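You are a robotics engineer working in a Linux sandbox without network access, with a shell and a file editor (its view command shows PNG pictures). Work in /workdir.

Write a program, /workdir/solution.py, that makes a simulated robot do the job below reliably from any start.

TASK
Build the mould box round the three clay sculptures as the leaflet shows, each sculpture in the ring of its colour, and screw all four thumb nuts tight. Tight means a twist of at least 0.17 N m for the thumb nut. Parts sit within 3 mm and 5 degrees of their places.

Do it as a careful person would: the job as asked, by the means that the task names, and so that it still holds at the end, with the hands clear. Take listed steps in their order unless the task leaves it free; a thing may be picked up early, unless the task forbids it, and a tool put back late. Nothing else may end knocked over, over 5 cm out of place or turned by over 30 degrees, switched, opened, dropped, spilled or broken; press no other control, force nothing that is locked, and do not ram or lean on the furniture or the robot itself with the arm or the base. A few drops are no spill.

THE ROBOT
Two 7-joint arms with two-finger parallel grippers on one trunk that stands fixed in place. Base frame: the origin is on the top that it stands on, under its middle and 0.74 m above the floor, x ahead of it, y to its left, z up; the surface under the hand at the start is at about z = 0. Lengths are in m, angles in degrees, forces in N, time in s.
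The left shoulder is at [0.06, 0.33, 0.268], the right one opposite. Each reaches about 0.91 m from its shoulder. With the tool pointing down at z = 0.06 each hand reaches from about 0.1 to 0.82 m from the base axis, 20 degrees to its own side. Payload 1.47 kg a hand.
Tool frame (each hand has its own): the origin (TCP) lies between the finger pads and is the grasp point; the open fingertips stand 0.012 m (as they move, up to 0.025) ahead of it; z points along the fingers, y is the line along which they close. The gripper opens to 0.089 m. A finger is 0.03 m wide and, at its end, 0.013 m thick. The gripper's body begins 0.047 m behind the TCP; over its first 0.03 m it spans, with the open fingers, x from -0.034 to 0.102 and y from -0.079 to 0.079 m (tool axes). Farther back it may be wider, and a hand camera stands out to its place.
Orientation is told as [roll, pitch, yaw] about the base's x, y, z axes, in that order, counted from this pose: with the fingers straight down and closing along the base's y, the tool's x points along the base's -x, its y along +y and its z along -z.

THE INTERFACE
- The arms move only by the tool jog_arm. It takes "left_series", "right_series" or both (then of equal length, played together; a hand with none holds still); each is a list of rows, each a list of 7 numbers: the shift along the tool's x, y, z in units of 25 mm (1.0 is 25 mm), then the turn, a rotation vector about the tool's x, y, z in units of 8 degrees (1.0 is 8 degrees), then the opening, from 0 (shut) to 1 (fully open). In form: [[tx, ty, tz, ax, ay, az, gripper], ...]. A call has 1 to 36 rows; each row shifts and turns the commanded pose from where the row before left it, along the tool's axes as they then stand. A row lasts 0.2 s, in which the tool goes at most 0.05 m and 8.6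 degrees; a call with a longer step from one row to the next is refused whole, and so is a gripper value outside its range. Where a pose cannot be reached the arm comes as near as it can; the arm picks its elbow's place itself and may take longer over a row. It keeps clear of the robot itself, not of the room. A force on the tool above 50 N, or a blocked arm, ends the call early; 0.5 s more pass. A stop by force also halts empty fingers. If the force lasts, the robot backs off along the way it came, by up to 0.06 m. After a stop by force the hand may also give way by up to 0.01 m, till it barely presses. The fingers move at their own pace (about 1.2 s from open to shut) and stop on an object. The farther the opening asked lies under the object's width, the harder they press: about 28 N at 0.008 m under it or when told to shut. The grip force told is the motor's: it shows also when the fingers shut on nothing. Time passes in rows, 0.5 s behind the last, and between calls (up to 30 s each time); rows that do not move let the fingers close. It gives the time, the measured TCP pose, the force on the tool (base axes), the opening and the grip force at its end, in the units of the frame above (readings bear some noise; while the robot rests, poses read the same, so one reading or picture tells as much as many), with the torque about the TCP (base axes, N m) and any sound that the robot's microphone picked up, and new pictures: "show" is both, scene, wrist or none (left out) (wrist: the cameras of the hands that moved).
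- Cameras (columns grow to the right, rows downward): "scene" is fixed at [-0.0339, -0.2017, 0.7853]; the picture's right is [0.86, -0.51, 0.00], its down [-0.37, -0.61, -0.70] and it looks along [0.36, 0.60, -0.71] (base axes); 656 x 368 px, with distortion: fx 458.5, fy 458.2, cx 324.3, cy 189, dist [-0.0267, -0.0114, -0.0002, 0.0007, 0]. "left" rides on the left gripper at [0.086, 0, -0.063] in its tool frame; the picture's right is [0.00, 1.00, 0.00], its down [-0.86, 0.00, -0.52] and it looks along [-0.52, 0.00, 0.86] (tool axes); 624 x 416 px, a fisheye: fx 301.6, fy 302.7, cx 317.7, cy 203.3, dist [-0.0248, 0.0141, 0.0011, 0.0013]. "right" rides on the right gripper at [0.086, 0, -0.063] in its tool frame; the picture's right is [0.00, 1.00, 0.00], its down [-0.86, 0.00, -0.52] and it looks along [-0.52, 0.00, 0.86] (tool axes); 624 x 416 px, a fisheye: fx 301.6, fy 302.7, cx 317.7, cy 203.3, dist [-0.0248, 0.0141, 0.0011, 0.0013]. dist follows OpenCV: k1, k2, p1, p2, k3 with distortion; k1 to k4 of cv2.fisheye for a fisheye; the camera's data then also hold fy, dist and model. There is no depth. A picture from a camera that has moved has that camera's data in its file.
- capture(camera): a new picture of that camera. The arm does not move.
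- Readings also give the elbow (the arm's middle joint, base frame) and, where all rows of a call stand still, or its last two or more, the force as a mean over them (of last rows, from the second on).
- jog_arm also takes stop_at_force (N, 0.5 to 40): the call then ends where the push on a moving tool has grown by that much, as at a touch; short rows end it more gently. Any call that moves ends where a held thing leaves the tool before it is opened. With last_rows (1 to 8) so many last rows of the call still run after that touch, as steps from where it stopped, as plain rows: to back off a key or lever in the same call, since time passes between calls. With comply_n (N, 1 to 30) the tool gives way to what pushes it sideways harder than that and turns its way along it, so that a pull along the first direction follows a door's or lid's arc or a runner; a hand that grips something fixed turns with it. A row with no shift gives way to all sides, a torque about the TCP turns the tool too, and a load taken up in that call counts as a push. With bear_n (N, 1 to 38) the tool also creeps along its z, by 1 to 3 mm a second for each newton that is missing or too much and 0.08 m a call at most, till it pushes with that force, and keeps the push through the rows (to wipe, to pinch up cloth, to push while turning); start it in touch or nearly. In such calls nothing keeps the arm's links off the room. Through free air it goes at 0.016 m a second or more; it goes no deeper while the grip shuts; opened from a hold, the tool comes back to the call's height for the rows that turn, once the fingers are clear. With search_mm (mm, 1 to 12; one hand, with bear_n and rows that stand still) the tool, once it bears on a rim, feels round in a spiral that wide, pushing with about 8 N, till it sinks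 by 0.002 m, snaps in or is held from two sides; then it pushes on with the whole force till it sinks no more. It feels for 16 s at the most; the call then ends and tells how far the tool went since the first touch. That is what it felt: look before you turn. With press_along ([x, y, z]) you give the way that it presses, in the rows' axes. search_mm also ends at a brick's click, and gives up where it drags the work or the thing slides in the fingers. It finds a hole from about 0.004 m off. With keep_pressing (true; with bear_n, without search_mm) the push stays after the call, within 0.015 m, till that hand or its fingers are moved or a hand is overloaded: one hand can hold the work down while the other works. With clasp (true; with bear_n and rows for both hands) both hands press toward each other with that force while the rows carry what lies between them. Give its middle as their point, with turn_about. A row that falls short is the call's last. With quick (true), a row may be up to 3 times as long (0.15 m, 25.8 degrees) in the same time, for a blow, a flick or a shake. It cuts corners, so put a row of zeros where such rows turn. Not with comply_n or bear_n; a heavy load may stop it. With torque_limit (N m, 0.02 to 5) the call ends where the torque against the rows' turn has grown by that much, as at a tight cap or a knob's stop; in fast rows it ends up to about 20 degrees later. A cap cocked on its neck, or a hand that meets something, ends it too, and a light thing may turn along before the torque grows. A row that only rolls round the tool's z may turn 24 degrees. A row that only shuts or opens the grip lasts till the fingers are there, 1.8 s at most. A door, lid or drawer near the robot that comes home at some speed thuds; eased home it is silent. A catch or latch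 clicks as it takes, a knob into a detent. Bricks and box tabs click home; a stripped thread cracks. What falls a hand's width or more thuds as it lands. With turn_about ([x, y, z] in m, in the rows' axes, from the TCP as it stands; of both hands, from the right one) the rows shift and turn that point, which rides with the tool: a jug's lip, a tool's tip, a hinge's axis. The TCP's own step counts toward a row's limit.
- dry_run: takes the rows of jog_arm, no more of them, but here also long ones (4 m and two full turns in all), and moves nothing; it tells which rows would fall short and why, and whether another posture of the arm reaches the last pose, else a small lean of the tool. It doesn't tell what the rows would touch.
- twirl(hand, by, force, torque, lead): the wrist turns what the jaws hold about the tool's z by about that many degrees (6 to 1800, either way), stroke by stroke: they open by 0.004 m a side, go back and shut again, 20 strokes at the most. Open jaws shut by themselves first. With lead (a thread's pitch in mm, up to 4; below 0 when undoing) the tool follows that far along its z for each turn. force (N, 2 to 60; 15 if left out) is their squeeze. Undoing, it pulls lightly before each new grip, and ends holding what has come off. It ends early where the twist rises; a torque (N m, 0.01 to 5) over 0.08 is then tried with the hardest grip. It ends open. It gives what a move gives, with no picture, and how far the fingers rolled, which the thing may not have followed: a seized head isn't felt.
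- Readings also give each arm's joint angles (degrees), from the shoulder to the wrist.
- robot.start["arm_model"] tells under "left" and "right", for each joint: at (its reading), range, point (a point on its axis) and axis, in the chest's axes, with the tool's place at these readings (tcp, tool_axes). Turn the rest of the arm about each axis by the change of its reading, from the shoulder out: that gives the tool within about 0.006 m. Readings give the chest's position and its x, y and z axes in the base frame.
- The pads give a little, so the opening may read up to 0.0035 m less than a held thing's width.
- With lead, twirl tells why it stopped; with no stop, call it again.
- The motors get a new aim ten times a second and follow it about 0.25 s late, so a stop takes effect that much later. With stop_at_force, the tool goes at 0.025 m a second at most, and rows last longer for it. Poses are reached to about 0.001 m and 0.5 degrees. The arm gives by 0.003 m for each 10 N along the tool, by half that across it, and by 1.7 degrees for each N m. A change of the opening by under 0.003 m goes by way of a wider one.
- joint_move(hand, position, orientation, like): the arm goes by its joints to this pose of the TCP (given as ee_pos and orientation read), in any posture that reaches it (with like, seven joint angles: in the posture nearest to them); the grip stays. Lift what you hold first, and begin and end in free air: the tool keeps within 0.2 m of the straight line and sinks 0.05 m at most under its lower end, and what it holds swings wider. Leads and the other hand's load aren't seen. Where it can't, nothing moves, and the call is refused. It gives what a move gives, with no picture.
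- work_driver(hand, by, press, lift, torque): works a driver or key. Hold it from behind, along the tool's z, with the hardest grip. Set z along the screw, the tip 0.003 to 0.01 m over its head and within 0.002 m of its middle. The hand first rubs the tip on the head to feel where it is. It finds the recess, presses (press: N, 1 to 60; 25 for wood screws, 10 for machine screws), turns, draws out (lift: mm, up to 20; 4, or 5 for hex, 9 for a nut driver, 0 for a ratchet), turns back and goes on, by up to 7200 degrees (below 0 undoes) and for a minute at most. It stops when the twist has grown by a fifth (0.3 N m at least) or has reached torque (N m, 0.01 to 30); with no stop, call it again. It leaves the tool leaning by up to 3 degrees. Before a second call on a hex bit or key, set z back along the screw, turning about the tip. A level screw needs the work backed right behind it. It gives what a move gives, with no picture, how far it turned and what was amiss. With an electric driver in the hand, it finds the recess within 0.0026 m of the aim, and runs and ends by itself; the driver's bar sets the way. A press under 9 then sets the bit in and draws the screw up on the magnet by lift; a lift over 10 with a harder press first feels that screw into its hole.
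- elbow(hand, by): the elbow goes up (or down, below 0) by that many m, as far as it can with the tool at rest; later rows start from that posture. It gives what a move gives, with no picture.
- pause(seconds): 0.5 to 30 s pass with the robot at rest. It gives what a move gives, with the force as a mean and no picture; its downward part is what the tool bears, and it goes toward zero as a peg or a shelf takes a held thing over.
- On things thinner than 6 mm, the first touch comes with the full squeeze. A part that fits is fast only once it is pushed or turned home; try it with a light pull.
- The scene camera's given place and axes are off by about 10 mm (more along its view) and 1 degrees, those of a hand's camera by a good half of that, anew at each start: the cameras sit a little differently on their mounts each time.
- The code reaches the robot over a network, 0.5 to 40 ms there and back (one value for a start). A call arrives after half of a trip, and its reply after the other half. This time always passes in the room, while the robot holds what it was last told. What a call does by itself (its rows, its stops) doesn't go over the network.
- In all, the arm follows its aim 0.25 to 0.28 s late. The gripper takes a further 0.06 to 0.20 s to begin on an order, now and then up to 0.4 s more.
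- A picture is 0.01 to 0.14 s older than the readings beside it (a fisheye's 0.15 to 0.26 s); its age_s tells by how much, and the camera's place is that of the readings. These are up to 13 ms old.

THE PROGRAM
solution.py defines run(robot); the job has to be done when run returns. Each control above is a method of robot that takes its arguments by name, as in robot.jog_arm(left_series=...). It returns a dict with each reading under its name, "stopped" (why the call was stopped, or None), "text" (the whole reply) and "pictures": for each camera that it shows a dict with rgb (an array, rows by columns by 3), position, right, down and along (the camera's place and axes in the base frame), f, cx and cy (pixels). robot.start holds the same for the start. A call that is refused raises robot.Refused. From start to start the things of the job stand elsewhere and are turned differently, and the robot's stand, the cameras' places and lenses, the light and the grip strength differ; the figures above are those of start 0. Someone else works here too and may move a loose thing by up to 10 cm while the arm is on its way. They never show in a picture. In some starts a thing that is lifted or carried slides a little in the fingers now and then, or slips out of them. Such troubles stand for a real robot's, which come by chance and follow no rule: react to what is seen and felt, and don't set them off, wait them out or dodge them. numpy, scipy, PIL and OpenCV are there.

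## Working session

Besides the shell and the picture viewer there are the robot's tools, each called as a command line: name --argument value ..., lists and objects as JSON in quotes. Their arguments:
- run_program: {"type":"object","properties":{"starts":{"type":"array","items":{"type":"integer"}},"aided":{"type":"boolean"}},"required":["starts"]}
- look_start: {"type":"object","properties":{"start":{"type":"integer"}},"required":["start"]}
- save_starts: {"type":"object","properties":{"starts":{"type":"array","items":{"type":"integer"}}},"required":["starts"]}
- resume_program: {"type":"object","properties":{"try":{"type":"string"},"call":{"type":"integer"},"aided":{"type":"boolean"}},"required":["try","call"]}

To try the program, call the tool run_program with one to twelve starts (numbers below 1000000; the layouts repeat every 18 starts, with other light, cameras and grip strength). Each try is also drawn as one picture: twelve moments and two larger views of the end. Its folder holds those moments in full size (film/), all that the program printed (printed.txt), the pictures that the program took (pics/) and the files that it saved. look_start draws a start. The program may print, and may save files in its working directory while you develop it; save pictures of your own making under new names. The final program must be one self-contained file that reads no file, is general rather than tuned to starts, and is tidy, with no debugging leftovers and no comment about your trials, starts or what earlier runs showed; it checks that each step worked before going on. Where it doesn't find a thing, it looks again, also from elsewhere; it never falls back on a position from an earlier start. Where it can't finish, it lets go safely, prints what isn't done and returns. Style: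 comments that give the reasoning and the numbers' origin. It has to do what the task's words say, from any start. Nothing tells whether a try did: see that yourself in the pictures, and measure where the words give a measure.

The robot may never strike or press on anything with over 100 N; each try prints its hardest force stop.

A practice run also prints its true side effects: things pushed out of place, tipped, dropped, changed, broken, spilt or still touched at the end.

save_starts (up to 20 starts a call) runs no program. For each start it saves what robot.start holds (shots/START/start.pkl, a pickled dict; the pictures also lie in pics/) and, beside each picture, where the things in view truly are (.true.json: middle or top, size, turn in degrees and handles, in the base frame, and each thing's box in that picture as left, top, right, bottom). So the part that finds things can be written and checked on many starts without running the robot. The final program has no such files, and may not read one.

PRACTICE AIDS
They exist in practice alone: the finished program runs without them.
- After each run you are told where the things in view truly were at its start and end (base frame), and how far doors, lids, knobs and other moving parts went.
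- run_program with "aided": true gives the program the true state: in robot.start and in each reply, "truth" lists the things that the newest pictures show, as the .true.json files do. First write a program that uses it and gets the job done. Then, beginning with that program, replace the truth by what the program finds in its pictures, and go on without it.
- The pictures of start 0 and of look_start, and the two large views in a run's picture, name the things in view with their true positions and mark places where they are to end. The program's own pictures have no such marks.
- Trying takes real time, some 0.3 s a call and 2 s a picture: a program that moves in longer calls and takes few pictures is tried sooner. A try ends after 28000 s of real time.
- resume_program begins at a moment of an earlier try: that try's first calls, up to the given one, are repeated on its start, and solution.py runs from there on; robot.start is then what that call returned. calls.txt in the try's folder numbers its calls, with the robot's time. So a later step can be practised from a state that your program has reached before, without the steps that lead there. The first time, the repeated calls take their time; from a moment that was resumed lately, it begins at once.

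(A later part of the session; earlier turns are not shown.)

```bash
cd /workdir/dev; cat src/d*.py src/e*.py
```

```text
# ---------------------------------------------------------------- moving a hand

ROW_SHIFT, ROW_TURN = 45.0, 8.3      # just under what one row may do
MOST_ROWS = 36
# From the arm's model: the wrist joint lies this far behind the TCP and toward
# the elbow, and the forearm's axis is bent down from the line between its joints.
WRIST_BEHIND, WRIST_ASIDE = 247.0, 76.0
UPPER_ARM, FOREARM, FOREARM_BEND = 298.0, 351.0, np.radians(12.75)
WRIST_POINTS = 62 * directions(120)
FARTHEST_WRIST = 550.0               # in x; the table may stand against a wall
COLUMN_BERTH = 215.0                 # column, camera and 35 mm to spare
TOUCH = 7.0                          # N; a greater push would shove the loose base


class Setback(Exception):
    """A step did not work; the message says what was seen or felt."""


def hand_pose(place, yaw, lean=(0, 0, 0)):
    """Tool pose with the fingers down, then leant by a rotation vector."""
    return pose(place, axes=turn(lean) @ turn(yaw * Z) @ DOWN)


def yaw_and_lean(T):
    """The reverse of hand_pose."""
    axis = np.cross(-Z, T[:3, 2])
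    lean = unit(axis) * angle_between(-Z, T[:3, 2])
    return yaw_of(turn(-lean) @ T[:3, :3] @ DOWN), lean


def raised(T, height, load=np.zeros((0, 3))):
    """The tool pose above or below T at which the lowest point of the hand and
    its load is at this height."""
    lowest = apply(T, np.vstack([HAND_POINTS, finger_points(0, 0), load]))[:, 2].min()
    return shifted(T, (height - lowest) * Z)


def level_with(T, other):
    return shifted(T, (other[2, 3] - T[2, 3]) * Z)


def straight(start, end, step=ROW_SHIFT):
    """Poses, one per row, on the straight way from start to end."""
    shift, spin = end[:3, 3] - start[:3, 3], turn_vector(end[:3, :3] @ start[:3, :3].T)
    n = int(np.ceil(max(norm(shift) / step, norm(spin) / ROW_TURN, 1)))
    return [pose(start[:3, 3] + shift * i / n, axes=turn(spin * i / n) @ start[:3, :3])
            for i in range(1, n + 1)]


class Hand:
    """One arm. Rows are steps from the commanded pose, so `aim` keeps track of it."""

    def __init__(self, robot, side, readings):
        self.robot, self.side, self.readings = robot, side, readings
        chest = np.array(readings["chest position"])
        self.shoulder = 1000 * (chest + readings["arm_model"][side]["point"][0])
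        self.aim, self.asked = self.pose, self.opening
        self.mount = np.eye(4)
        self.backdrop = lambda points: 0      # height of what stands behind the work

    def read(self, name):
        return np.array(self.readings[f"{self.side}_{name}"], float)

    @property
    def pose(self):
        axes = Rotation.from_euler("xyz", self.read("orientation"), degrees=True).as_matrix()
        return pose(1000 * self.read("ee_pos"), axes=axes @ DOWN)

    @property
    def opening(self):
        return 1000 * float(self.read("gripper_width"))

    @property
    def force(self):
        return self.read("mean force" if f"{self.side}_mean force" in self.readings else "ft_force")

    @property
    def twist(self):
        return self.polar(self.aim)[3]

    def note(self, reply):
        """Keeps a reply's readings, which are those of both hands."""
        for side in ("left", "right"):
            self.readings.pop(f"{side}_mean force", None)
        self.readings.update(reply)
        return reply

    def rows(self, path, start):
        rows = []
        for T in path:
            step, start = inverse(start) @ T, T
            rows.append([*(step[:3, 3] / 25).tolist(), *(turn_vector(step[:3, :3]) / 8).tolist(),
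                         float(np.clip(self.asked / FULL_OPENING, 0, 1))])
        return rows

    def follow(self, path, still=0, **options):
        """Runs through the poses, then rests for `still` rows. Returns why it
        was stopped, or None."""
        path = path + [path[-1]] * still
        for i in range(0, len(path), MOST_ROWS):
            part = path[i:i + MOST_ROWS]
            series = {f"{self.side}_series": self.rows(part, self.aim)}
            reply = self.note(self.robot.jog_arm(**series, **options))
            stopped = reply["stopped"] or ("out of reach" if "out of reach" in reply["text"] else None)
            self.aim = self.pose if stopped or "bear_n" in options else part[-1]
            if stopped:
                return stopped
        return None

    def go(self, path, still=0):
        """A move through free air, which nothing should stop. In leaning far, the
        arm would swing its elbow down among the things, so it is raised on the way."""
        while path:
            leans = [angle_between(T[:3, 2], self.aim[:3, 2]) for T in path]
            count = next((i for i, lean in enumerate(leans, 1) if lean > 20), len(path))
            piece, path = path[:count], path[count:]
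            leaning = max(tilt_of(T @ pose(axes=DOWN)) for T in (self.aim, piece[-1])) > 20
            stopped = self.follow(piece, 0 if path or leaning else still)
            if leaning and not stopped:
                stopped = self.note(self.robot.elbow(hand=self.side, by=0.3))["stopped"]
            if stopped:
                raise Setback(stopped)

    def feel(self, *poses, force=TOUCH, step=10, still=1):
        """Goes slowly through the poses and stops at a touch. Returns whether it touched."""
        path = [self.aim]
        for T in poses:
            path += straight(path[-1], T, step)
        stopped = self.follow(path[1:], still, stop_at_force=force)
        if stopped and "force on the tool changed" not in stopped:
            raise Setback(stopped)
        return bool(stopped)

    def can_follow(self, path):
        if len(path) > MOST_ROWS:
            path = [path[i] for i in np.linspace(0, len(path) - 1, MOST_ROWS).astype(int)]
        reply = self.robot.dry_run(**{f"{self.side}_series": self.rows(path, self.aim)})
        return "fall short" not in reply["text"]

    def polar(self, T):
        """Radius, azimuth, height and wrist turn about this arm's shoulder, and
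        the lean. The wrist's stop is at turn 0, with the camera toward the
        shoulder, so the turn is counted from -360 to 0."""
        x, y = T[:2, 3] - self.shoulder[:2]
        azimuth = np.degrees(np.arctan2(y, x))
        yaw, lean = yaw_and_lean(T)
        return np.array([np.hypot(x, y), azimuth, T[2, 3], (yaw - azimuth) % 360 - 360,
                         *(turn(-azimuth * Z) @ lean)])

    def upright(self, place, twist):
        return hand_pose(place, self.polar(hand_pose(place, 0))[1] + twist)

    def from_polar(self, p):
        swing = turn(p[1] * Z)
        return hand_pose(self.shoulder * (1, 1, 0) + swing @ (p[0], 0, p[2]), p[1] + p[3], swing @ p[4:])

    def arc(self, start, end, coarse=1):
        """Poses that swing round the shoulder, never cross the wrist's stop,
        and bow out from the arm's own column."""
        a, b = self.polar(start), self.polar(end)
        change = b - a
        bow = min(max(COLUMN_BERTH - min(a[0], b[0]), 0), abs(change[1]) + abs(change[3]))
        shares = np.linspace(0, 1, 41)
        fine = a + shares[:, None] * change
        if min(norm(a[4:]), norm(b[4:]), norm(change[4:])) > 20:
            # From one strong lean to another by way of upright, lest the wrist flip.
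            fine[:, 4:] = np.outer(np.maximum(1 - 2 * shares, 0), a[4:]) + np.outer(np.maximum(2 * shares - 1, 0), b[4:])
        fine[:, 0] += np.clip(COLUMN_BERTH - fine[:, 0], 0, bow * np.minimum(1, 5 * np.minimum(shares, 1 - shares)))
        poses = [self.from_polar(p) for p in fine]
        rows = np.cumsum([0] + [max(norm(Q[:3, 3] - P[:3, 3]) / ROW_SHIFT, 1e-6,
                                    norm(turn_vector(Q[:3, :3] @ P[:3, :3].T)) / ROW_TURN)
                                for P, Q in zip(poses, poses[1:])])
        marks = np.linspace(0, rows[-1], int(np.ceil(rows[-1] / coarse)) + 1)[1:]
        return [self.from_polar(np.array([np.interp(m, rows, column) for column in fine.T])) for m in marks]

    def way(self, start, end, floor, load=np.zeros((0, 3)), coarse=1):
        """Straight up till hand and load clear the height `floor`, round the
        shoulder, and straight down to `end`."""
        points = np.vstack([HAND_POINTS, finger_points(0, 0), load])
        top = -np.inf
        for T in [start] + self.arc(start, end, 2):
            placed = np.vstack([apply(T, points), self.wrist(T) + WRIST_POINTS])
            top = max(top, T[2, 3] + np.max(np.maximum(floor, self.backdrop(placed)) - placed[:, 2]))
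        first, last = (shifted(T, max(top - T[2, 3], 0) * Z) for T in (start, end))
        rise, sink = (straight(P, Q, ROW_SHIFT * coarse) if abs(P[2, 3] - Q[2, 3]) > 1 else []
                      for P, Q in ((start, first), (last, end)))
        return rise + self.arc(first, last, coarse) + sink

    def forearm(self, tools):
        """About where the wrist joint is and which way the forearm runs, with the
        elbow up, for each of an array of tool poses."""
        z = tools[..., :3, 2]
        behind = wrist = tools[..., :3, 3] - WRIST_BEHIND * z
        for _ in range(3):
            reach = wrist - self.shoulder
            span = norm(reach)
            corner = np.arccos(np.clip((span ** 2 + FOREARM ** 2 - UPPER_ARM ** 2) / (2 * span * FOREARM), -1, 1))
            slope = (np.arcsin(reach[..., 2] / span) - corner - FOREARM_BEND)[..., None]
            way = unit(reach * (1, 1, 0)) * np.cos(slope) + Z * np.sin(slope)
            wrist = behind - WRIST_ASIDE * unit(way - z * np.sum(way * z, -1)[..., None])
        return wrist, way

    def wrist(self, tool):
        return self.forearm(tool)[0]

    def strain(self, tools):
        """How awkward each of an array of tool poses is; infinite if hopeless."""
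        def angle(v, toward, zero):
            return np.degrees(np.arctan2(np.sum(v * toward, -1), np.sum(v * zero, -1)))

        y, z = tools[..., :3, 1], tools[..., :3, 2]
        wrist, forearm = self.forearm(tools)
        span, outward = norm(wrist - self.shoulder), unit((wrist - self.shoulder) * (1, 1, 0))
        radial = unit((tools[..., :3, 3] - self.shoulder) * (1, 1, 0))
        lean = np.degrees(np.arccos(np.clip(-z[..., 2], -1, 1)))
        roll = np.degrees(np.arcsin(np.abs(y[..., 2]).clip(0, 1)))
        twist = np.abs(angle(y, radial, np.cross(radial, Z)))
        # In line with the forearm the wrist flips over, so the tool has to pass that by.
        out, beside = angle(z, outward, -Z), np.degrees(np.arcsin(np.abs(np.cross(outward, z)[..., 2])))
        bend = np.hypot(np.maximum(angle(forearm, outward, -Z) - out, 0), beside * 25 / np.maximum(out, 25))
        cost = (lean / 6 + roll / 3 + twist / 90 + np.maximum(twist - 125, 0) / 8 + np.maximum(22 - bend, 0) / 2
                + np.maximum(160 - span, 0) / 6 + np.maximum(span - 590, 0) / 8)
        lowest = (tools[..., 2, :3] @ HAND_CORNERS.T).min(-1) + tools[..., 2, 3]
        return np.where((roll < 30) & (twist < 165) & (bend > 11) & (span > 112) & (span < 640)
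                        & (lean < 92) & (lowest > 7) & (wrist[..., 0] < FARTHEST_WRIST), cost, np.inf)

    def unwind(self):
        """Brings an arm that has flipped its wrist or elbow back to the usual posture."""
        joints = self.read("joint angles")
        if abs(joints[2]) > 110 or joints[5] < -10:
            self.follow(straight(self.aim, raised(self.aim, 320)))
            x, y, z = (self.shoulder * (1, 1, 0) + (330, 0, 380)) / 1000
            with contextlib.suppress(self.robot.Refused):
                self.note(self.robot.joint_move(hand=self.side, position=[x, y, z], orientation=[0, 0, 180],
                                                like=[0, -20, 0, 100, 0, 90, 0]))
            self.aim = self.pose

    def line_up(self, T, point=(0, 0, 0), within=0.45):
        """Comes down to just over T. Joint friction leaves the tool up to 1 mm off
        its aim, differently for each way it moves, so the miss of a point in the
        tool frame is trimmed away while going down. Returns False at a touch."""
        for height in (9, 6, 3, 0):
            goal = shifted(T, height * Z)
            if self.feel(level_with(goal, max(goal, self.aim, key=lambda P: P[2, 3])), goal):
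                return False
            miss = apply(goal, point) - apply(self.pose, point)
            self.aim = shifted(goal, -miss)
            if norm(miss[:2]) < within:
                break
        return True

    def aside(self, T):
        """A pose 70 mm beside T, for a second picture, toward the middle of the reach."""
        sides = [shifted(T, by * unit(T[:3, 1] * (1, 1, 0))) for by in (-70, 70)]
        return min(sides, key=lambda P: abs(self.polar(P)[0] - 330))

    def rolling(self, twist, step):
        """Poses that turn the upright tool to this twist, `step` degrees a row at most."""
        angle = self.twist - twist
        n = int(abs(angle) / step) + 1
        return [self.aim @ pose(yaw=angle * i / n) for i in range(1, n + 1)]

    def set_grip(self, opening):
        self.asked = opening
        return self.follow([self.aim])

    def look(self):
        picture = self.robot.capture(camera=self.side)["pictures"][self.side]
        return View(picture, self.mount, self.pose, self.opening)


# ---------------------------------------------------------------- planning a grasp

# A place for a part, on a carrier or on the table. It first meets a peg, rod,
# groove or hole `lead` above it. If the part won't stay, `settled` is where it will.
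Seat = collections.namedtuple("Seat", "carrier offset lead cost settled", defaults=[0, None])


def place_of(item):
    """Pose in the base frame of a Thing or a Seat."""
    return item.offset if item.carrier is None else place_of(item.carrier) @ item.offset


class Room:
    """How high things stand on the table, as a map seen from above. The hand
    comes and goes vertically, so being above the map is being clear."""

    CELL, ORIGIN, SHAPE = 2.0, np.array([-250.0, -650]), (520, 860)
    MARGINS = (2, 6, 12, 22)
    FINGER_COSTS = (np.inf, 4, 1, 0, 0)      # by the number of margins kept
    BODY_COSTS = (np.inf, 18, 7, 2.5, 0)
    CLUTTER = 80.0                           # things that are not ours may stand this high
    BERTH = 125.0                            # the upright hand's radius, with room to spare

    def __init__(self, points, strange, backdrop, wrist):
        grid = self.ORIGIN + self.CELL * np.moveaxis(np.indices(self.SHAPE), 0, -1)
        self.strange = np.zeros(self.SHAPE, np.uint8)
        self.strange[self.cells(strange)] = 1
        self.strange = cv2.dilate(self.strange, np.ones((9, 9), np.uint8))
        self.heights, self.wrist = np.float32(backdrop(grid)), wrist
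        np.maximum.at(self.heights, self.cells(points), points[:, 2])
        # Away from the kit there may be walls and furniture, so that counts as high.
        hull = cv2.convexHull(np.int32(self.cells(points)[::-1]).T.copy())
        outside = cv2.fillConvexPoly(np.ones(self.SHAPE, np.uint8), hull, 0)
        self.away = cv2.distanceTransform(outside, cv2.DIST_L2, 3) * self.CELL > self.BERTH
        self.grown = []
        for margin in self.MARGINS:
            size = 2 * int(margin / self.CELL) + 1
            disc = cv2.getStructuringElement(cv2.MORPH_ELLIPSE, (size, size))
            self.grown.append(cv2.dilate(np.where(self.away, 300, self.heights), disc) + margin / 4)
        self.known = {}

    def cells(self, points):
        index = np.round((points[:, :2] - self.ORIGIN) / self.CELL).astype(int)
        return tuple(np.clip(index, 0, np.array(self.SHAPE) - 1).T)

    def height(self, points):
        return self.heights[self.cells(points)]

    def margins_kept(self, points):
        cells = self.cells(points)
        return sum(bool((points[:, 2] >= heights[cells]).all()) for heights in self.grown)

    def tightness(self, tool, grasp):
        """The cost of having the hand at this pose; infinite if it would touch."""
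        key = (np.round(tool, 2) + 0.0).tobytes(), grasp.width, grasp.opening
            fingers = apply(tool, finger_points(grasp.opening, grasp.width))
            body, wrist = apply(tool, HAND_POINTS) - 6 * Z, self.wrist(tool)
            if wrist[2] < 220:
                body = np.vstack([body, wrist + WRIST_POINTS])
            low = body[body[:, 2] < self.CLUTTER]
            self.known[key] = (self.FINGER_COSTS[self.margins_kept(fingers)]
                               + self.BODY_COSTS[self.margins_kept(body)]
                               + np.max((self.CLUTTER - low[:, 2]) * (1 + 6 * self.strange[self.cells(low)]),
                                        initial=0) / 24)


def fouls(kind, grasp):
    """Whether the part itself would be in the way of the gripper."""
    points = apply(inverse(grasp.tool), kind.surface[::3])
    boxes = [np.add(box, [[-5], [5]]) for box in HAND_BODY + [HAND_CAMERA]]
    boxes += finger_boxes(grasp.opening, grasp.width + 4)
    return any(((points > low) & (points < high)).all(1).any() for low, high in boxes)


def transfers(hand, room, kind, grasps, start, seats):
    """Yields (cost, grasp, seat) for taking a part from `start` to one of the
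    seats in one of the grasps, the easiest first."""
    picks = start @ np.array([grasp.tool for grasp in grasps]).reshape(-1, 4, 4)
    strains = hand.strain(picks)
    usable = [i for i in np.flatnonzero(np.isfinite(strains))
              if len(seats) < 100 or np.isfinite(room.tightness(picks[i], grasps[i]))]
    if not (usable and seats):
        return
    grasps, picks = [grasps[i] for i in usable], picks[usable]
    places = np.array([place_of(seat) for seat in seats])[:, None] @ np.array([grasp.tool for grasp in grasps])
    turning = 1 - np.sum(places[..., :3, 0] * picks[..., :3, 0], -1)
    costs = (strains[usable] + hand.strain(places) + turning / 3
             + [grasp.cost for grasp in grasps] + [[seat.cost] for seat in seats])
    # Clearance is the dear part, so it is only worked out as far as needed.
    waiting = []
    for t, g in zip(*np.unravel_index(np.argsort(costs, axis=None), costs.shape)):
        while waiting and waiting[0][0] <= costs[t, g]:
            cost, best_g, best_t = heapq.heappop(waiting)
            yield cost, grasps[best_g], seats[best_t]
        if np.isinf(costs[t, g]):
            break
        cost = costs[t, g] + room.tightness(picks[g], grasps[g])
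        if np.isfinite(cost):
            cost += room.tightness(places[t, g], grasps[g])
        if np.isfinite(cost) and not fouls(kind, grasps[g]):
            heapq.heappush(waiting, (cost, g, t))
    for cost, g, t in sorted(waiting):
        yield cost, grasps[g], seats[t]


def drags(hand, room, kind, T):
    """(tool pose, shift) for drawing a part that lies at T into the open with
    the shut fingertips on top of it, the best first."""
    points, found = apply(T, kind.surface[::3]), []
    crowding = cv2.GaussianBlur(np.clip(room.grown[3], 60 * room.strange, 90), (0, 0), 30 / room.CELL)

    def snags(shift):
        return np.mean(points[:, 2] + 2 < room.height(points + shift))

    shifts = [shift for shift in [*circle(45, 0), *circle(90, 0)]
              if max(snags(share * shift) for share in np.linspace(0, 1, 12)) < snags(0) + 0.01]
    shut = Grasp(None, 0, 0, 0)
    for shift in sorted(shifts, key=lambda shift: crowding[room.cells(points + shift)].mean())[:6]:
        for spot in points[::len(points) // 24]:
            top = points[norm((points - spot)[:, :2]) < 18, 2].max()
            if top < points[:, 2].max() - 30:
                continue
            askew = abs(np.cross(unit(shift), spot - points.mean(0))[2])
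            for yaw in range(0, 360, 30):
                tool = hand_pose((*spot[:2], top + fingertip(0)), yaw)
                cost = crowding[room.cells(points + shift)].mean() + askew / 3 + hand.strain(tool) + sum(
                    room.tightness(shifted(tool, share * shift), shut) for share in (0, 0.5, 1))
                if np.isfinite(cost):
                    found.append((cost, tool, shift))
    return [drag[1:] for drag in sorted(found, key=lambda drag: drag[0])]
```

```bash
cd /workdir/dev; cat src/f*.py
```

```text
# ---------------------------------------------------------------- what is where

GOOD_SUPPORT = 0.45        # right fits agree at 0.55 or more, wrong ones at under 0.4


def table_seats(kind, T, spots, cost=0):
    """Seats on the table at these spots, with the part tilted as at T and turned any way."""
    T = shifted(T, -apply(T, kind.middle) * (1, 1, 0) - apply(T, kind.surface)[:, 2].min() * Z)
    return [Seat(None, pose(spot, yaw) @ T, 0, cost) for spot in spots for yaw in range(0, 360, 30)]


def short_of(seats, others, lift, cost):
    """Seats `lift` above the `others`, from which a part settles into the given ones."""
    return [Seat(other.carrier, shifted(other.offset, lift * Z), max(other.lead - lift, 0), cost, seat)
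            for seat, other in zip(seats, others)]


class Thing:
    """A part or a stand. It moves with its carrier, if it has one; its offset
    is None while its place is not known."""

    def __init__(self, kind, carrier=None, offset=None):
        self.kind, self.carrier, self.offset = kind, carrier, offset
        self.last_seen = None

    @property
    def known(self):
        return self.offset is not None and (self.carrier is None or self.carrier.known)

    @property
    def whereabouts(self):
        """Where its middle is, or last was."""
        return apply(place_of(self), self.kind.middle) if self.known else self.last_seen

    def put(self, T, carrier=None):
        self.carrier = carrier
        self.offset = T if carrier is None else inverse(place_of(carrier)) @ T
        self.last_seen = apply(T, self.kind.middle)

    def lose(self):
        self.last_seen, self.carrier, self.offset = self.whereabouts, None, None


class Scene:
    """All things of the kit, and what the pictures have shown of them."""

    def __init__(self, columns, wrist):
        self.base, self.tray, self.rack, self.trestle = (Thing(kind) for kind in (BASE, TRAY, RACK, TRESTLE))
        stands = [self.tray, self.rack, self.trestle]
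        self.things = [self.base, *stands, Thing(ACORN), Thing(PUMPKIN), Thing(COTTAGE)]
        self.things += [Thing(kind, stand, offset) for stand in stands for kind, offset in stand.kind.holds]
        self.columns = [(COLUMN, pose((*at[:2], 0))) for at in columns]
        self.wrist, self.leaflet = wrist, None
        self.bare, self.strange = None, np.zeros((0, 3))

    def of_kind(self, kind):
        return [thing for thing in self.things if thing.kind is kind]

    def group(self, thing):
        return alone(thing.kind) + [(t.kind, t.offset) for t in self.things if t.carrier is thing]

    def others(self, *these):
        """(kind, pose) of what is known, without these things and their riders."""
        return self.columns + [(t.kind, place_of(t)) for t in self.things
                               if t.known and t not in these and t.carrier not in these]

    def room(self, part=None):
        """The room for handling a part, whose own spot counts as within the kit."""
        things = [apply(T, kind.surface) for kind, T in self.others(part or ())]
        spot = [apply(place_of(part), part.kind.surface) * (1, 1, 0)] if part and part.known else []
        return Room(np.vstack(things + spot), self.strange, self.backdrop, self.wrist)

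    def floor(self):
        """A height at which everything on the table is cleared with room to spare."""
        tops = [apply(T, kind.surface[::5])[:, 2].max() for kind, T in self.others() if kind is not COLUMN]
        return max([ROD_TOP] + tops) + 16

    def backdrop(self, points):
        """The leaflet's height at these points. It is too pale to be found, but
        leans back by 30 degrees from 45 mm or more behind the tray's posts, and
        reaches along to the base."""
        if self.leaflet is None:
            return np.zeros(points.shape[:-1])
        back, along = np.moveaxis(points[..., :2] - self.leaflet, -1, 0)
        return np.clip(back, 0, 170) * np.tan(np.radians(60)) * (along > -150) * (along < 350)

    def refit(self, views, thing, hiders=()):
        """Sharpens the pose of a thing that is about where it was, together with
        what rides on it. Returns whether it is there, or None if it is out of sight."""
        found = fit(views, self.group(thing), place_of(thing), self.others(thing) + list(hiders),
                    (3, 3, 0, 0, 0, 1.5), (10, 5, 3, 2))
        if found.points < 20:
            return None
        if found.support >= GOOD_SUPPORT:
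            thing.put(found.pose, thing.carrier)
        return bool(found.support >= GOOD_SUPPORT)

    def find(self, views, thing):
        """Searches the whole table for an upright thing with its riders."""
        group, others = self.group(thing), self.others(thing)
        if any(kind.colour for kind, _ in group):
            turns = FRAME.alike if thing.kind in (BASE, TRESTLE) else [np.eye(4)]
            found = best_of(fit(views, group, T @ A, others) for T in Table(views).search(group) for A in turns)
            if found.support >= GOOD_SUPPORT and found.points >= 40:
                thing.put(found.pose)
                return True
        return False

    def survey(self, views):
        """Brings all that stands on the table up to date. A part that has left
        its place may lie anyhow, and is hunted for when its turn comes."""
        for thing in self.things:
            if thing.carrier is None and (not thing.known or self.refit(views, thing) is False):
                if thing.kind.grasps and thing.last_seen is not None:
                    thing.lose()
                else:
                    self.find(views, thing)
        if self.tray.known and self.leaflet is None:
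            posts = apply(place_of(self.tray), [offset[:3, 3] for kind, offset in TRAY.holds if kind is POST])
            self.leaflet = np.array([posts[:, 0].max() + 45, posts[:, 1].mean()])
        # What is neither bare table nor close to a thing of ours is strange.
        spots, room = Table.SPOTS.reshape(-1, 3), self.room()
        self.bare = (Table(views).layer("bare", 0) > 0.6).ravel()
        strange = ~self.bare & (room.grown[2][room.cells(spots)] < 4)
        self.strange = spots[ndimage.binary_opening(strange.reshape(Table.SPOTS.shape[:2]), np.ones((3, 3))).ravel()]

    def hunt(self, views, part):
        """Looks for a part that may lie anyhow, first near where it last was."""
        kind, known, room = part.kind, self.others(part), self.room(part)
        near = place_of(self.base)[:3, 3] if part.last_seen is None else part.last_seen

        def doubt(T):
            """A part lies on something, mostly as on a flat, and seldom far off."""
            points = apply(T, kind.surface[::3])
            gap = np.min(points[:, 2] - room.height(points))
            askew = min((abs(tilt_of(T) - tilt) for tilt in kind.tilts), default=0) > 0.1
            return min(abs(gap), 6) / 50 + 0.07 * askew + max(norm(T[:3, 3] - near) - 250, 0) / 1500

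        # The leaflet has pictures of all parts, in their colours.
        lumps = [middle for middle in Table(views).lumps(kind, known) if self.backdrop(middle) < 40]
        fits = []
        for middle in sorted(lumps, key=lambda p: norm(p - near))[:5]:
            fits += fits_anyhow(views, kind, middle, np.median(room.height(middle + circle(6, 0))), known)
            if best_of(fits, doubt).support > 0.7:
                break
        found = best_of(fits, doubt)
        if found.support - doubt(found.pose) < GOOD_SUPPORT - 0.1:
            return False
        if kind.period:
            part.put(min((found.pose @ A for A in kind.same), key=lambda T: round(tilt_of(T) / 30)))
        else:
            part.put(shifted(pointing(found.pose[:3, 2]), found.pose[:3, 3]))
        return True

    def free_spots(self, part, room):
        """Bare places on the table with space round them, nearest to the part first."""
        spots = Table.SPOTS.reshape(-1, 3)
        free = self.bare & (room.height(spots) == 0) & ~room.away[room.cells(spots)]
        free = np.pad(np.uint8(free).reshape(Table.SPOTS.shape[:2]), 1)
        space = cv2.distanceTransform(free, cv2.DIST_L2, 3)[1:-1, 1:-1].ravel() * Table.CELL
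        wide = np.flatnonzero((space > part.kind.size / 2 + 12) & (spots[:, 0] > 70))
        chosen = []
        for spot in spots[wide[np.argsort(norm(spots[wide] - part.whereabouts) - 3 * np.minimum(space[wide], 70))]]:
            if len(chosen) < 16 and all(norm(spot - other) > 45 for other in chosen):
                chosen.append(spot)
        return chosen

    def holders(self, part):
        """Seats for the part in the free slots of the rack and holes of the tray."""
        kind = part.kind
        if isinstance(kind, WallKind):
            stand, lead, fitting = self.rack, SLOT, (kind, LONG_WALL)
        else:
            stand, lead, fitting = self.tray, STEM, (kind,) if kind in (FUNNEL, PIN) else ()
        taken = [t.offset[:3, 3] for t in self.things if t.carrier is stand and t is not part]
        return [Seat(stand, T @ A, lead) for held, T in stand.kind.holds for A in kind.same
                if stand.known and held in fitting and all(norm(T[:3, 3] - at) > 10 for at in taken)]

    def rests(self, part, spots):
        """Places to put a part down and grip it anew: a list of those where it will
        stand upright, then lists of those where it is ever further from that."""
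        kind = part.kind
        rests = [self.holders(part)]
        if kind in (FUNNEL, PIN):
            # A stem that is halfway in its hole slides home, which spares the fingers the rim.
            rests[0] += short_of(rests[0], rests[0], 8, 4)
        if kind.period:
            rests[0] += [seat for A in kind.same for seat in table_seats(kind, A, spots, cost=4)]
            # What lies flat is gripped across its edges, and so can only be stood on end.
            ends = [pose(axes=turn(angle * Y)) @ A for angle in (90, -90) for A in kind.same[::3]]
            rests.append([seat for T in ends for seat in table_seats(kind, T, spots)])
        # A round part rights itself from a slight tilt and a slight height, which
        # is as near as the leaning hand may get.
        for tilt, most in kind.tilts.items():
            slanted = {slant: table_seats(kind, pose(axes=turn((tilt + slant) * X)), spots)
                       for slant in (0, most / 2, most)}
            seats = [seat for slant, lift in itertools.product(slanted, (0, 5, 10))
                     for seat in short_of(slanted[0], slanted[slant], lift, slant / 3 + lift / 2)]
            if tilt == 0:
                rests[0] += seats
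            elif tilt < tilt_of(place_of(part)) - 20:
                rests.append(seats)
        return rests
```

```bash
cd /workdir/dev; cat src/g*.py
```

```text
# ---------------------------------------------------------------- the job

SEATED = 2.0               # mm that a part may seem to be above its seat
SLIDE = 20.0               # mm that a part may slide down in the fingers unseen
TIGHT = 0.25               # N m; 0.17 is asked, and the reading is good to 0.03
NUT_WIDTH, NUT_OPENING = 24.5, 36.0
MOST_GOES = 16             # at one part
FAIR = 24                  # the cost of a transfer up to which no new grip is worth it

Plan = collections.namedtuple("Plan", "cost grasp seat")


class Lost(Exception):
    """The job cannot be finished."""


class HemmedIn(Setback):
    """There is no room to grip a part where it lies."""


class Job:
    """The left arm does the work, as the kit lies on its side of the table."""

    def __init__(self, robot):
        self.robot, readings = robot, dict(robot.start)
        self.hand, self.idle = Hand(robot, "left", readings), Hand(robot, "right", readings)
        self.scene = Scene([self.hand.shoulder, self.idle.shoulder, (0, 0)], self.hand.wrist)
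        self.hand.backdrop = self.scene.backdrop
        self.blocked = []          # tool poses that did not work for the part in hand

    # ------------------------------------------------------------ looking

    def look_at(self, point, height, twist):
        """A picture from `height` above the table with the point well clear
        of the fingers, or None if the arm cannot get there."""
        hand, floor = self.hand, self.scene.floor()
        T = hand.upright((point[0], point[1], height + CAMERA_PLACE[2]), twist)
        T = shifted(T, (0.3 * height - CAMERA_PLACE[0]) * T[:3, 0])
        if not hand.can_follow(hand.way(hand.aim, T, floor, coarse=4)):
            return None
        hand.asked = FULL_OPENING
        hand.go(hand.way(hand.aim, T, floor), still=4)
        return hand.look()

    def overview(self, sweep):
        """Pictures of the whole working area from high up. Further sweeps have
        the hand turned other ways, and take in the sides too."""
        hand, twist = self.hand, (-180, -100, -260)[sweep]
        stations = [(380, 55), (380, 5), (380, -45)]
        if sweep:
            stations = [(260, 100), *stations, (200 * sweep + 80, -70)]
        hand.unwind()
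        views = [self.look_at(hand.shoulder + turn(azimuth * Z) @ (radius, 0, 0), 340, twist)
                 for radius, azimuth in stations[::1 if hand.polar(hand.aim)[1] > 5 else -1]]
        return [view for view in views if view]

    def look_round(self, point, offset=0):
        """Close pictures of a point from four sides."""
        twists = np.add((-60, -140, -220, -300), offset)[::1 if self.hand.twist > -180 else -1]
        views = [self.look_at(point, self.scene.floor() + 90, twist) for twist in twists]
        return [view for view in views if view]

    def prepare(self):
        """Gets the idle arm out of the way, calibrates the camera and finds the kit."""
        idle, views = self.idle, []
        idle.follow(idle.way(idle.aim, idle.from_polar(np.array([330, -45, 350, -90, 0, 0, 0])), 200))
        for sweep in range(3):
            views += self.overview(sweep)
            # Uncalibrated pictures disagree by some pixels, so one is fitted at a time.
            found = best_of(fit([view], alone(BASE), T @ A, (), (10, 10, 10, 1, 1, 5), (12, 8, 4, 2))
                            for T in Table(views).search(alone(BASE), 3) for A in BASE.alike for view in views)
            if found.support < 0.6:
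                continue
            views += self.look_round(found.pose[:3, 3])
            self.hand.mount, found = calibrate(views, pose(found.pose[:3, 3] * (1, 1, 0), yaw_of(found.pose)))
            if found.support >= 0.6:
                self.scene.base.put(found.pose)
                self.scene.survey(views)
                return
        raise Lost("the base was not found")

    def locate(self, views, part, seats):
        """Finds the part on its stand, in one of the seats, or lying anyhow.
        Returns the seat if it is in one."""
        scene = self.scene
        scene.survey(views)
        if part.known and part.carrier in (scene.tray, scene.rack, scene.trestle) and scene.refit(views, part):
            return None
        part.lose()
        for seat in (seats + scene.holders(part))[::len(part.kind.same)]:
            if self.confirm(views, part, seat):
                return seat
        scene.hunt(views, part)
        return None

    def look_again(self, part, seats, attempt):
        """Sees what has moved and where the part is, from afar and then from
        close by. Returns the seat that it is in, if any."""
        views, studied = [], []
        for sweep in range(3):
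            views += self.overview(sweep)
            for _ in range(3):
                seat, point = self.locate(views, part, seats), part.whereabouts
                if point is None or any(norm(point - other) < 60 for other in studied):
                    break
                views += self.look_round(point, (0, 25, -25)[attempt % 3])
                studied.append(point)
            if part.known:
                return seat
        return None

    def look_twice(self, poses, load=np.zeros((0, 3))):
        """Pictures from poses side by side, which together show depth."""
        hand, floor, views = self.hand, self.scene.floor(), []
        for T in poses:
            # A load goes at half speed, as whatever falls from a fast hand rolls far.
            way = hand.way(hand.aim, T, floor + SLIDE, load, 0.5) if len(load) else hand.way(hand.aim, T, floor)
            if hand.can_follow(way):
                hand.go(way, still=3)
                views.append(hand.look())
        if not views:
            raise Setback("the arm cannot get to where it would look")
        return views

    def check_carrier(self, views, seat, hiders):
        if seat.carrier and self.scene.refit(views, seat.carrier, hiders) is False and seat.carrier.kind.colour:
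            raise Setback(f"the {seat.carrier.kind.name} is not where it was")

    def confirm(self, views, part, seat, within=2.5):
        """Whether the pictures show the part in its seat."""
        kind, home = part.kind, place_of(seat)
        found = fit(views, alone(kind), home, self.scene.others(part), [within] * 6, (8, 5, 3, 2))
        off = apply(found.pose, kind.middle) - apply(home, kind.middle)
        # Only a nut can be lower than its seat; for the rest that is an error of the fit.
        sunk = np.clip(off[2], -THREAD, 0)
        if found.points < 20 or found.support < 0.35 or norm(off - sunk * Z) > within:
            return False
        part.put(shifted(home, off * (1, 1, 0) + sunk * Z * (kind is NUT)), seat.carrier)
        return True

    def inspect(self, part, seat, within):
        """Looks whether the part that was just let go sits in the seat."""
        views = self.look_twice([self.hand.aim, self.hand.aside(self.hand.aim)])
        part.lose()
        self.check_carrier(views, seat, [(part.kind, place_of(seat))])
        if not self.confirm(views, part, seat, within):
            raise Setback(f"the {part.kind.name} is not seen to sit as it should")

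    # ------------------------------------------------------------ planning

    def plan(self, part, grasps, seats, room, worst=np.inf, helps=lambda seat: True):
        """The easiest grasp that takes the part to one of the seats and that
        the arm can follow all the way, or None."""
        hand, start, floor = self.hand, place_of(part), self.scene.floor()
        refused, judged = [], {}
        for cost, grasp, seat in transfers(hand, room, part.kind, grasps, start, seats):
            if cost > worst or len(refused) > 14 or len(judged) > 100:
                break
            pick, place = start @ grasp.tool, place_of(seat) @ grasp.tool
            if any(np.abs(T[:3, :3] - bad[:3, :3]).max() < 0.2 and norm(T[:3, 3] - bad[:3, 3]) < 20
                   for T in (pick, place) for bad in refused + self.blocked):
                continue
            rest = seat.settled or seat
            if id(rest) not in judged:
                judged[id(rest)] = helps(rest)
            if not judged[id(rest)]:
                continue
            load = apply(inverse(grasp.tool), part.kind.surface[::7])
            there, on = hand.way(hand.aim, pick, floor, coarse=4), hand.way(pick, place, floor, load, coarse=4)
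            if hand.can_follow(there + on):
                return Plan(cost, grasp, seat)
            refused.append(place if hand.can_follow(there) else pick)
        return None

    def effort(self, kind, start, seats, room):
        """The cost of the easiest transfer, without asking the arm."""
        return next(transfers(self.hand, room, kind, kind.grasps, start, seats), [np.inf])[0]

    def choose(self, part, seats):
        """A plan straight to a seat if there is a fair one, else by way of a rest."""
        kind, start, room = part.kind, place_of(part), self.scene.room(part)

        def leads_to(goals, worst):
            def helps(rest):
                T = place_of(rest)
                elsewhere = norm(apply(T, kind.body) - apply(start, kind.body)).mean() > 15
                return elsewhere and self.effort(kind, T, goals, room) < worst
            return helps

        plan = self.plan(part, kind.grasps, seats, room, FAIR)
        if plan:
            return plan
        spots = self.scene.free_spots(part, room)
        rests, samples = self.scene.rests(part, spots), self.scene.rests(part, spots[::4])
        plan = (self.plan(part, kind.grasps, rests[0], room, 1.5 * FAIR, leads_to(seats, FAIR))
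                or self.plan(part, kind.grasps, seats, room, 1.5 * FAIR))
        for stage, places in enumerate(rests):
            plan = plan or self.plan(part, kind.grasps, places, room, 2 * FAIR,
                                     leads_to(sum(samples[:stage], seats), 2 * FAIR))
        # Hemmed in, it is first moved into the open as it lies, by whatever grip there is.
        aside = table_seats(kind, start, [spot for spot in spots if norm(spot - start[:3, 3] * (1, 1, 0)) > 50])
        plan = (plan or self.plan(part, [*kind.grasps, *rough_pinches(kind, start)], aside, room, np.inf,
                                  leads_to(sum(samples, seats), 1.8 * FAIR))
                or self.plan(part, kind.grasps, sum(rests, seats), room, np.inf, leads_to(sum(samples, seats), np.inf)))
        if not plan:
            self.blocked.clear()
            raise HemmedIn(f"no way was found to grip the {kind.name}")
        return plan

    # ------------------------------------------------------------ handling

    def hover(self, part, grasp):
        """Brings the open hand over the part and looks whether it is still there."""
        hand, scene = self.hand, self.scene
        # No loose thing stands higher than 90, wherever it may have been put.
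        height = max(95, apply(place_of(part), part.kind.surface)[:, 2].max() + 10)
        hand.asked = grasp.opening
        hand.go(hand.way(hand.aim, raised(place_of(part) @ grasp.tool, height), scene.floor()), still=4)
        planned = place_of(part)[:3, 3]
        if scene.refit([hand.look()], part) is False or norm(place_of(part)[:3, 3] - planned) > 6:
            raise Setback(f"the {part.kind.name} is not where it was")

    def pick(self, part, grasp):
        """Grips the part below the hand. Returns its pose in the tool frame."""
        hand, pick = self.hand, place_of(part) @ grasp.tool
        if hand.line_up(pick, within=0.9):
            hand.feel(pick, step=3)
        if hand.pose[2, 3] - pick[2, 3] > 2:
            raise Setback(f"the fingers touched something above the {part.kind.name}")
        hand.set_grip(0)
        if abs(hand.opening - grasp.width) > 3.5:
            raise Setback(f"the grip on the {part.kind.name} is {hand.opening:.0f} mm wide")
        # The pads centre and square the part; within their plane it stays as it was.
        off = inverse(hand.pose) @ pick
        return pose(off[:3, 3] * (1, 0, 1), axes=turn(turn_vector(off[:3, :3]) * Y)) @ inverse(grasp.tool)

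    def carry(self, part, held, seat):
        """Takes the part over the seat and looks how it has slid in the fingers
        and where exactly the seat is. Returns the part's pose in the tool frame."""
        hand, kind = self.hand, part.kind
        load = apply(held, kind.surface[::7])
        over = raised(place_of(seat) @ inverse(held), self.scene.floor() + SLIDE, load)
        views = self.look_twice([hand.aside(over), over], load)
        if hand.opening < 2:
            raise Setback("the held thing left the tool")
        self.check_carrier(views, seat, [(kind, view.tool @ held) for view in views])
        found = fit_held(views[-1], kind, hand.pose @ held, self.scene.others(part))
        return inverse(hand.pose) @ found.pose if found.support > 0.35 else held

    def insert(self, part, held, seat, search):
        """Lowers the held part into its seat, feeling up to `search` mm round
        for it. Returns whether it went home."""
        hand, middle = self.hand, part.kind.middle

        def gap():
            return apply(hand.pose @ held, middle)[2] - apply(place_of(seat), middle)[2]

        def push(force):
            """Each stop relieves the side force, so pushing again may gain more."""
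            before = np.inf
            while SEATED < gap() < before - 2:
                before = gap()
                hand.feel(shifted(hand.aim, -(before + 2) * Z), force=force, still=2)
            return gap() <= SEATED

        above = shifted(place_of(seat) @ inverse(held), (seat.lead + 3) * Z)
        if hand.line_up(above, held[:3, 3]):
            # A hard knock on the rim would swing the part in the fingers, so this goes slowly.
            hand.feel(shifted(above, -8 * Z), force=4, step=1.2)
        if gap() < seat.lead - 3 and push(TOUCH):
            return True
        if search and SEATED < gap() < seat.lead + 4:
            hand.follow([hand.aim], still=2, bear_n=6, search_mm=search, press_along=(-hand.aim[2, :3]).tolist())
            if gap() < seat.lead - 3 and push(TOUCH):
                return True
        # Most of the way in, only the part's height in the fingers may be in doubt.
        if gap() < max(seat.lead / 3, 4):
            push(2 * TOUCH)
            return True
        return False

    def deliver(self, part, held, seat, grasp):
        """Carries the held part to a seat and puts it in, trying afresh if need be."""
        hand, depth = self.hand, STEM
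        # Feeling about may swing a round part in the fingers, so that is tried by sight first.
        for search in (2.5 if part.kind.period else 0, 2.5, 4, 4):
            if hand.feel(shifted(hand.aim, depth * Z), force=2 * TOUCH, still=0):
                raise Setback(f"the {part.kind.name} is stuck")
            held = self.carry(part, held, seat)
            place = place_of(seat) @ inverse(held)
            if (norm(turn_vector((held @ grasp.tool)[:3, :3])) > 8
                    and np.isinf(hand.strain(place) + self.scene.room(part).tightness(place, grasp))):
                raise Setback(f"the {part.kind.name} has swung in the fingers")
            if self.insert(part, held, seat, search):
                part.put(place_of(seat), seat.carrier)
                return
            depth = max(place_of(seat)[2, 3] + seat.lead - (hand.pose @ held)[2, 3], 0) + 5
        raise Setback(f"the {part.kind.name} does not go into its place")

    def withdraw(self, opening):
        """Lets go and rises clear of everything."""
        hand = self.hand
        hand.set_grip(opening)
        off = straight(hand.aim, shifted(hand.aim, 20 * Z), 10)
        clear = max(raised(hand.aim, self.scene.floor()), off[-1], key=lambda T: T[2, 3])
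        hand.follow(off + straight(off[-1], clear))

    def put_back(self, part, held, origin, grasp):
        """Returns a part that is still held to where it came from, or else sets
        it down in the open, or else where the hand is."""
        hand, room = self.hand, self.scene.room(part)

        def effort(seat):
            place = place_of(seat) @ inverse(held)
            return hand.strain(place) + room.tightness(place, grasp)

        aside = table_seats(part.kind, hand_pose((0, 0, 0), 0) @ held, self.scene.free_spots(part, room))
        for seat in [origin, *sorted(aside, key=effort)[:1], None]:
            part.last_seen = apply(hand.pose @ held, part.kind.middle)
            if abs(hand.opening - grasp.width) > 3.5:
                return
            if seat is None:
                hand.follow(straight(hand.aim, shifted(hand.aim, -hand.aim[2, 3] * Z), 10), stop_at_force=3)
                return
            with contextlib.suppress(Setback):
                return self.deliver(part, held, seat, grasp._replace(tool=inverse(held)))

    def transfer(self, part, seats):
        """Takes the part to a seat or, failing that, to a rest. Returns which."""
        hand, held = self.hand, None
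        hand.unwind()
        _, grasp, seat = self.choose(part, seats)
        tried = place_of(part) @ grasp.tool
        try:
            self.hover(part, grasp)
            origin = Seat(part.carrier, part.offset, STEM if part.carrier else 0)
            held = self.pick(part, grasp)
            tried = place_of(seat) @ grasp.tool
            part.lose()
            self.deliver(part, held, seat, grasp)
        except Setback:
            # A slip says nothing against the pose; anything else does.
            if held is None or hand.opening > 2:
                self.blocked.append(tried)
            if held is not None:
                self.put_back(part, held, origin, grasp)
            raise
        finally:
            self.withdraw(grasp.opening)
        done = any(seat is goal for goal in seats)
        if done or part.kind.period:
            self.inspect(part, seat, 2.5 if done else 4)
        else:
            # At a rest a round part may have rolled, sunk or righted itself.
            part.lose()
        return seat

    def drag(self, part, attempt):
        """Draws a part that cannot be gripped into the open, if there is a way."""
        hand, floor = self.hand, self.scene.floor()
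        options = drags(hand, self.scene.room(part), part.kind, place_of(part))
        for tool, shift in options[attempt * len(options) // (3 * MOST_GOES)::5][:12]:
            way = hand.way(hand.aim, shifted(tool, 15 * Z), floor)
            if hand.can_follow(way + straight(tool, shifted(tool, shift))):
                hand.set_grip(0)
                hand.go(way)
                if hand.feel(shifted(tool, -8 * Z), force=2, step=3):
                    hand.follow(straight(hand.aim, shifted(hand.aim, shift), 5), bear_n=2.5, stop_at_force=TOUCH)
                return self.withdraw(0)

    def park(self):
        """Leaves the hand open, high above the work."""
        hand = self.hand
        hand.follow(straight(hand.aim, raised(hand.aim, self.scene.floor() + 70)))

    # ------------------------------------------------------------ screwing

    def stroke_ends(self):
        """The twists between which the upright hand can roll where it is."""
        hand = self.hand
        return [next((twist for twist in np.linspace(most, hand.twist, 11)
                      if hand.can_follow(hand.rolling(twist, 20))), hand.twist) for most in (-30, -330)]

    def run_down(self):
        """Turns the nut between the fingers clockwise, in long strokes, till it bears."""
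        hand, turned = self.hand, 0
        first, last = self.stroke_ends()
        needed = 360 * THREAD / PITCH
        while first - last > 45 and turned < needed + 900:
            if hand.twist - last < 45:
                hand.set_grip(NUT_OPENING)
                hand.go(hand.rolling(first, 23.9))
            hand.set_grip(0)
            if abs(hand.opening - NUT_WIDTH) > 3.5:
                raise Setback("the thumb nut is not between the fingers")
            # A light push starts the thread. Fast strokes stop late, so the last turn is slower.
            options = {"bear_n": 3} if turned < 200 else {}
            turned += hand.twist - last
            if hand.follow(hand.rolling(last, 23.9 if turned < needed - 360 else 10), torque_limit=0.12, **options):
                return

    def tighten(self, nut, seat):
        hand = self.hand
        # The fingers keep their height, and still cover the nut when it is down.
        grip = place_of(seat)[:3, 3] + fingertip(NUT_WIDTH) * Z
        twist = next((t for t in (-180, -150, -210, -120, -240, -90, -270) if hand.can_follow(
            hand.way(hand.aim, hand.upright(grip, t), self.scene.floor(), coarse=4))), None)
        if twist is None:
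            raise Setback("the thumb nut is out of reach of the upright hand")
        grip, hand.asked = hand.upright(grip, twist), NUT_OPENING + 4
        try:
            hand.go(hand.way(hand.aim, shifted(grip, 20 * Z), self.scene.floor()))
            if not hand.line_up(grip) or hand.feel(grip):
                raise Setback("the fingers touched something above the thumb nut")
            self.run_down()
            for _ in range(4):
                reply = hand.note(self.robot.twirl(hand=hand.side, by=1080, force=20, torque=TIGHT, lead=PITCH))
                hand.aim, stopped = hand.pose, reply["stopped"] or ""
                if stopped:
                    break
        finally:
            self.withdraw(NUT_OPENING + 4)
        if "twist" not in stopped and "too hard" not in stopped:
            raise Setback(f"the thumb nut did not get tight ({stopped})")
        self.inspect(nut, seat._replace(offset=shifted(seat.offset, -THREAD * Z)), 2)

    # ------------------------------------------------------------ the leaflet's steps

    def fit_part(self, part, seats, may_wait):
        """Gets the part into one of the seats, whatever happens on the way, and
        returns that seat. Returns None if it is hemmed in and may wait."""
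        unsure, hemmed_in, self.blocked = False, False, []
        for attempt in range(MOST_GOES):
            try:
                if hemmed_in:
                    hemmed_in = False
                    self.drag(part, attempt)
                seat = self.look_again(part, seats, attempt) if unsure or not part.known else None
                if not part.known:
                    raise Lost(f"the {part.kind.name} was not found")
                if not any(seat is goal for goal in seats):
                    seat, unsure = self.transfer(part, seats), False
                if any(seat is goal for goal in seats):
                    if part.kind is NUT:
                        self.tighten(part, seat)
                    return seat
            except Setback as setback:
                print(f"{part.kind.name}: {setback}")
                unsure, hemmed_in = True, isinstance(setback, HemmedIn)
                if hemmed_in and may_wait:
                    return None
        raise Lost(f"the {part.kind.name} could not be fitted")

    def fill(self, kind, carrier, places, lead):
        """Puts a part of this kind in each of the places, the easiest first. One
        that is hemmed in waits till the others are out of its way."""
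        waiting, put_off = self.scene.of_kind(kind), []
        seats = [Seat(carrier, T @ A, lead) for T in places for A in kind.same]

        def rank(part):
            return part in put_off, part.known and self.effort(kind, place_of(part), seats, self.scene.room(part))

        while waiting:
            part = min(waiting, key=rank)
            seat = self.fit_part(part, seats, len(waiting) > 1 and part not in put_off)
            if seat is None:
                put_off.append(part)
                continue
            waiting.remove(part)
            taken = apply(seat.offset, kind.middle)
            seats = [other for other in seats if norm(apply(other.offset, kind.middle) - taken) > 10]

    def steps(self):
        """The leaflet's steps as (kind, what it goes on, places there, lead)."""
        base, frame = self.scene.base, self.scene.of_kind(FRAME)[0]
        sculptures = ((ACORN, "brown"), (PUMPKIN, "orange"), (COTTAGE, "red"))
        return [*((kind, base, [pose((*RINGS[ring][0], PLATE_TOP))], PEG_HEIGHT) for kind, ring in sculptures),
                (POST, base, [pose((*rod, PLATE_TOP), yaw) for rod, yaw in RODS.items()], ROD_TOP - PLATE_TOP),
                (SHORT_WALL, base, [pose((x, 0, PLATE_TOP), 90) for x in (-78, 78)], POST_TOP - PLATE_TOP),
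                (LONG_WALL, base, [pose((0, y, PLATE_TOP)) for y in (-52, 52)], POST_TOP - PLATE_TOP),
                (FRAME, base, [pose((0, 0, POST_TOP))], ROD_TOP - POST_TOP),
                (NUT, base, [pose((*rod, FRAME_TOP + THREAD)) for rod in RODS], ROD_TOP - FRAME_TOP - THREAD),
                (FUNNEL, frame, [pose((*FUNNEL_HOLE, 8 - STEM))], STEM),
                (PIN, frame, [pose((*PIN_HOLE, 8 - STEM))], STEM)]


def run(robot):
    job = Job(robot)
    steps = job.steps()
    try:
        job.prepare()
        while steps:
            job.fill(*steps[0])
            del steps[0]
        print("The mould box is built.")
    except (Lost, Setback, robot.Refused) as trouble:
        print(f"Stopped, as {trouble}. Not done: {', '.join(step[0].name for step in steps)}.")
    job.park()
```

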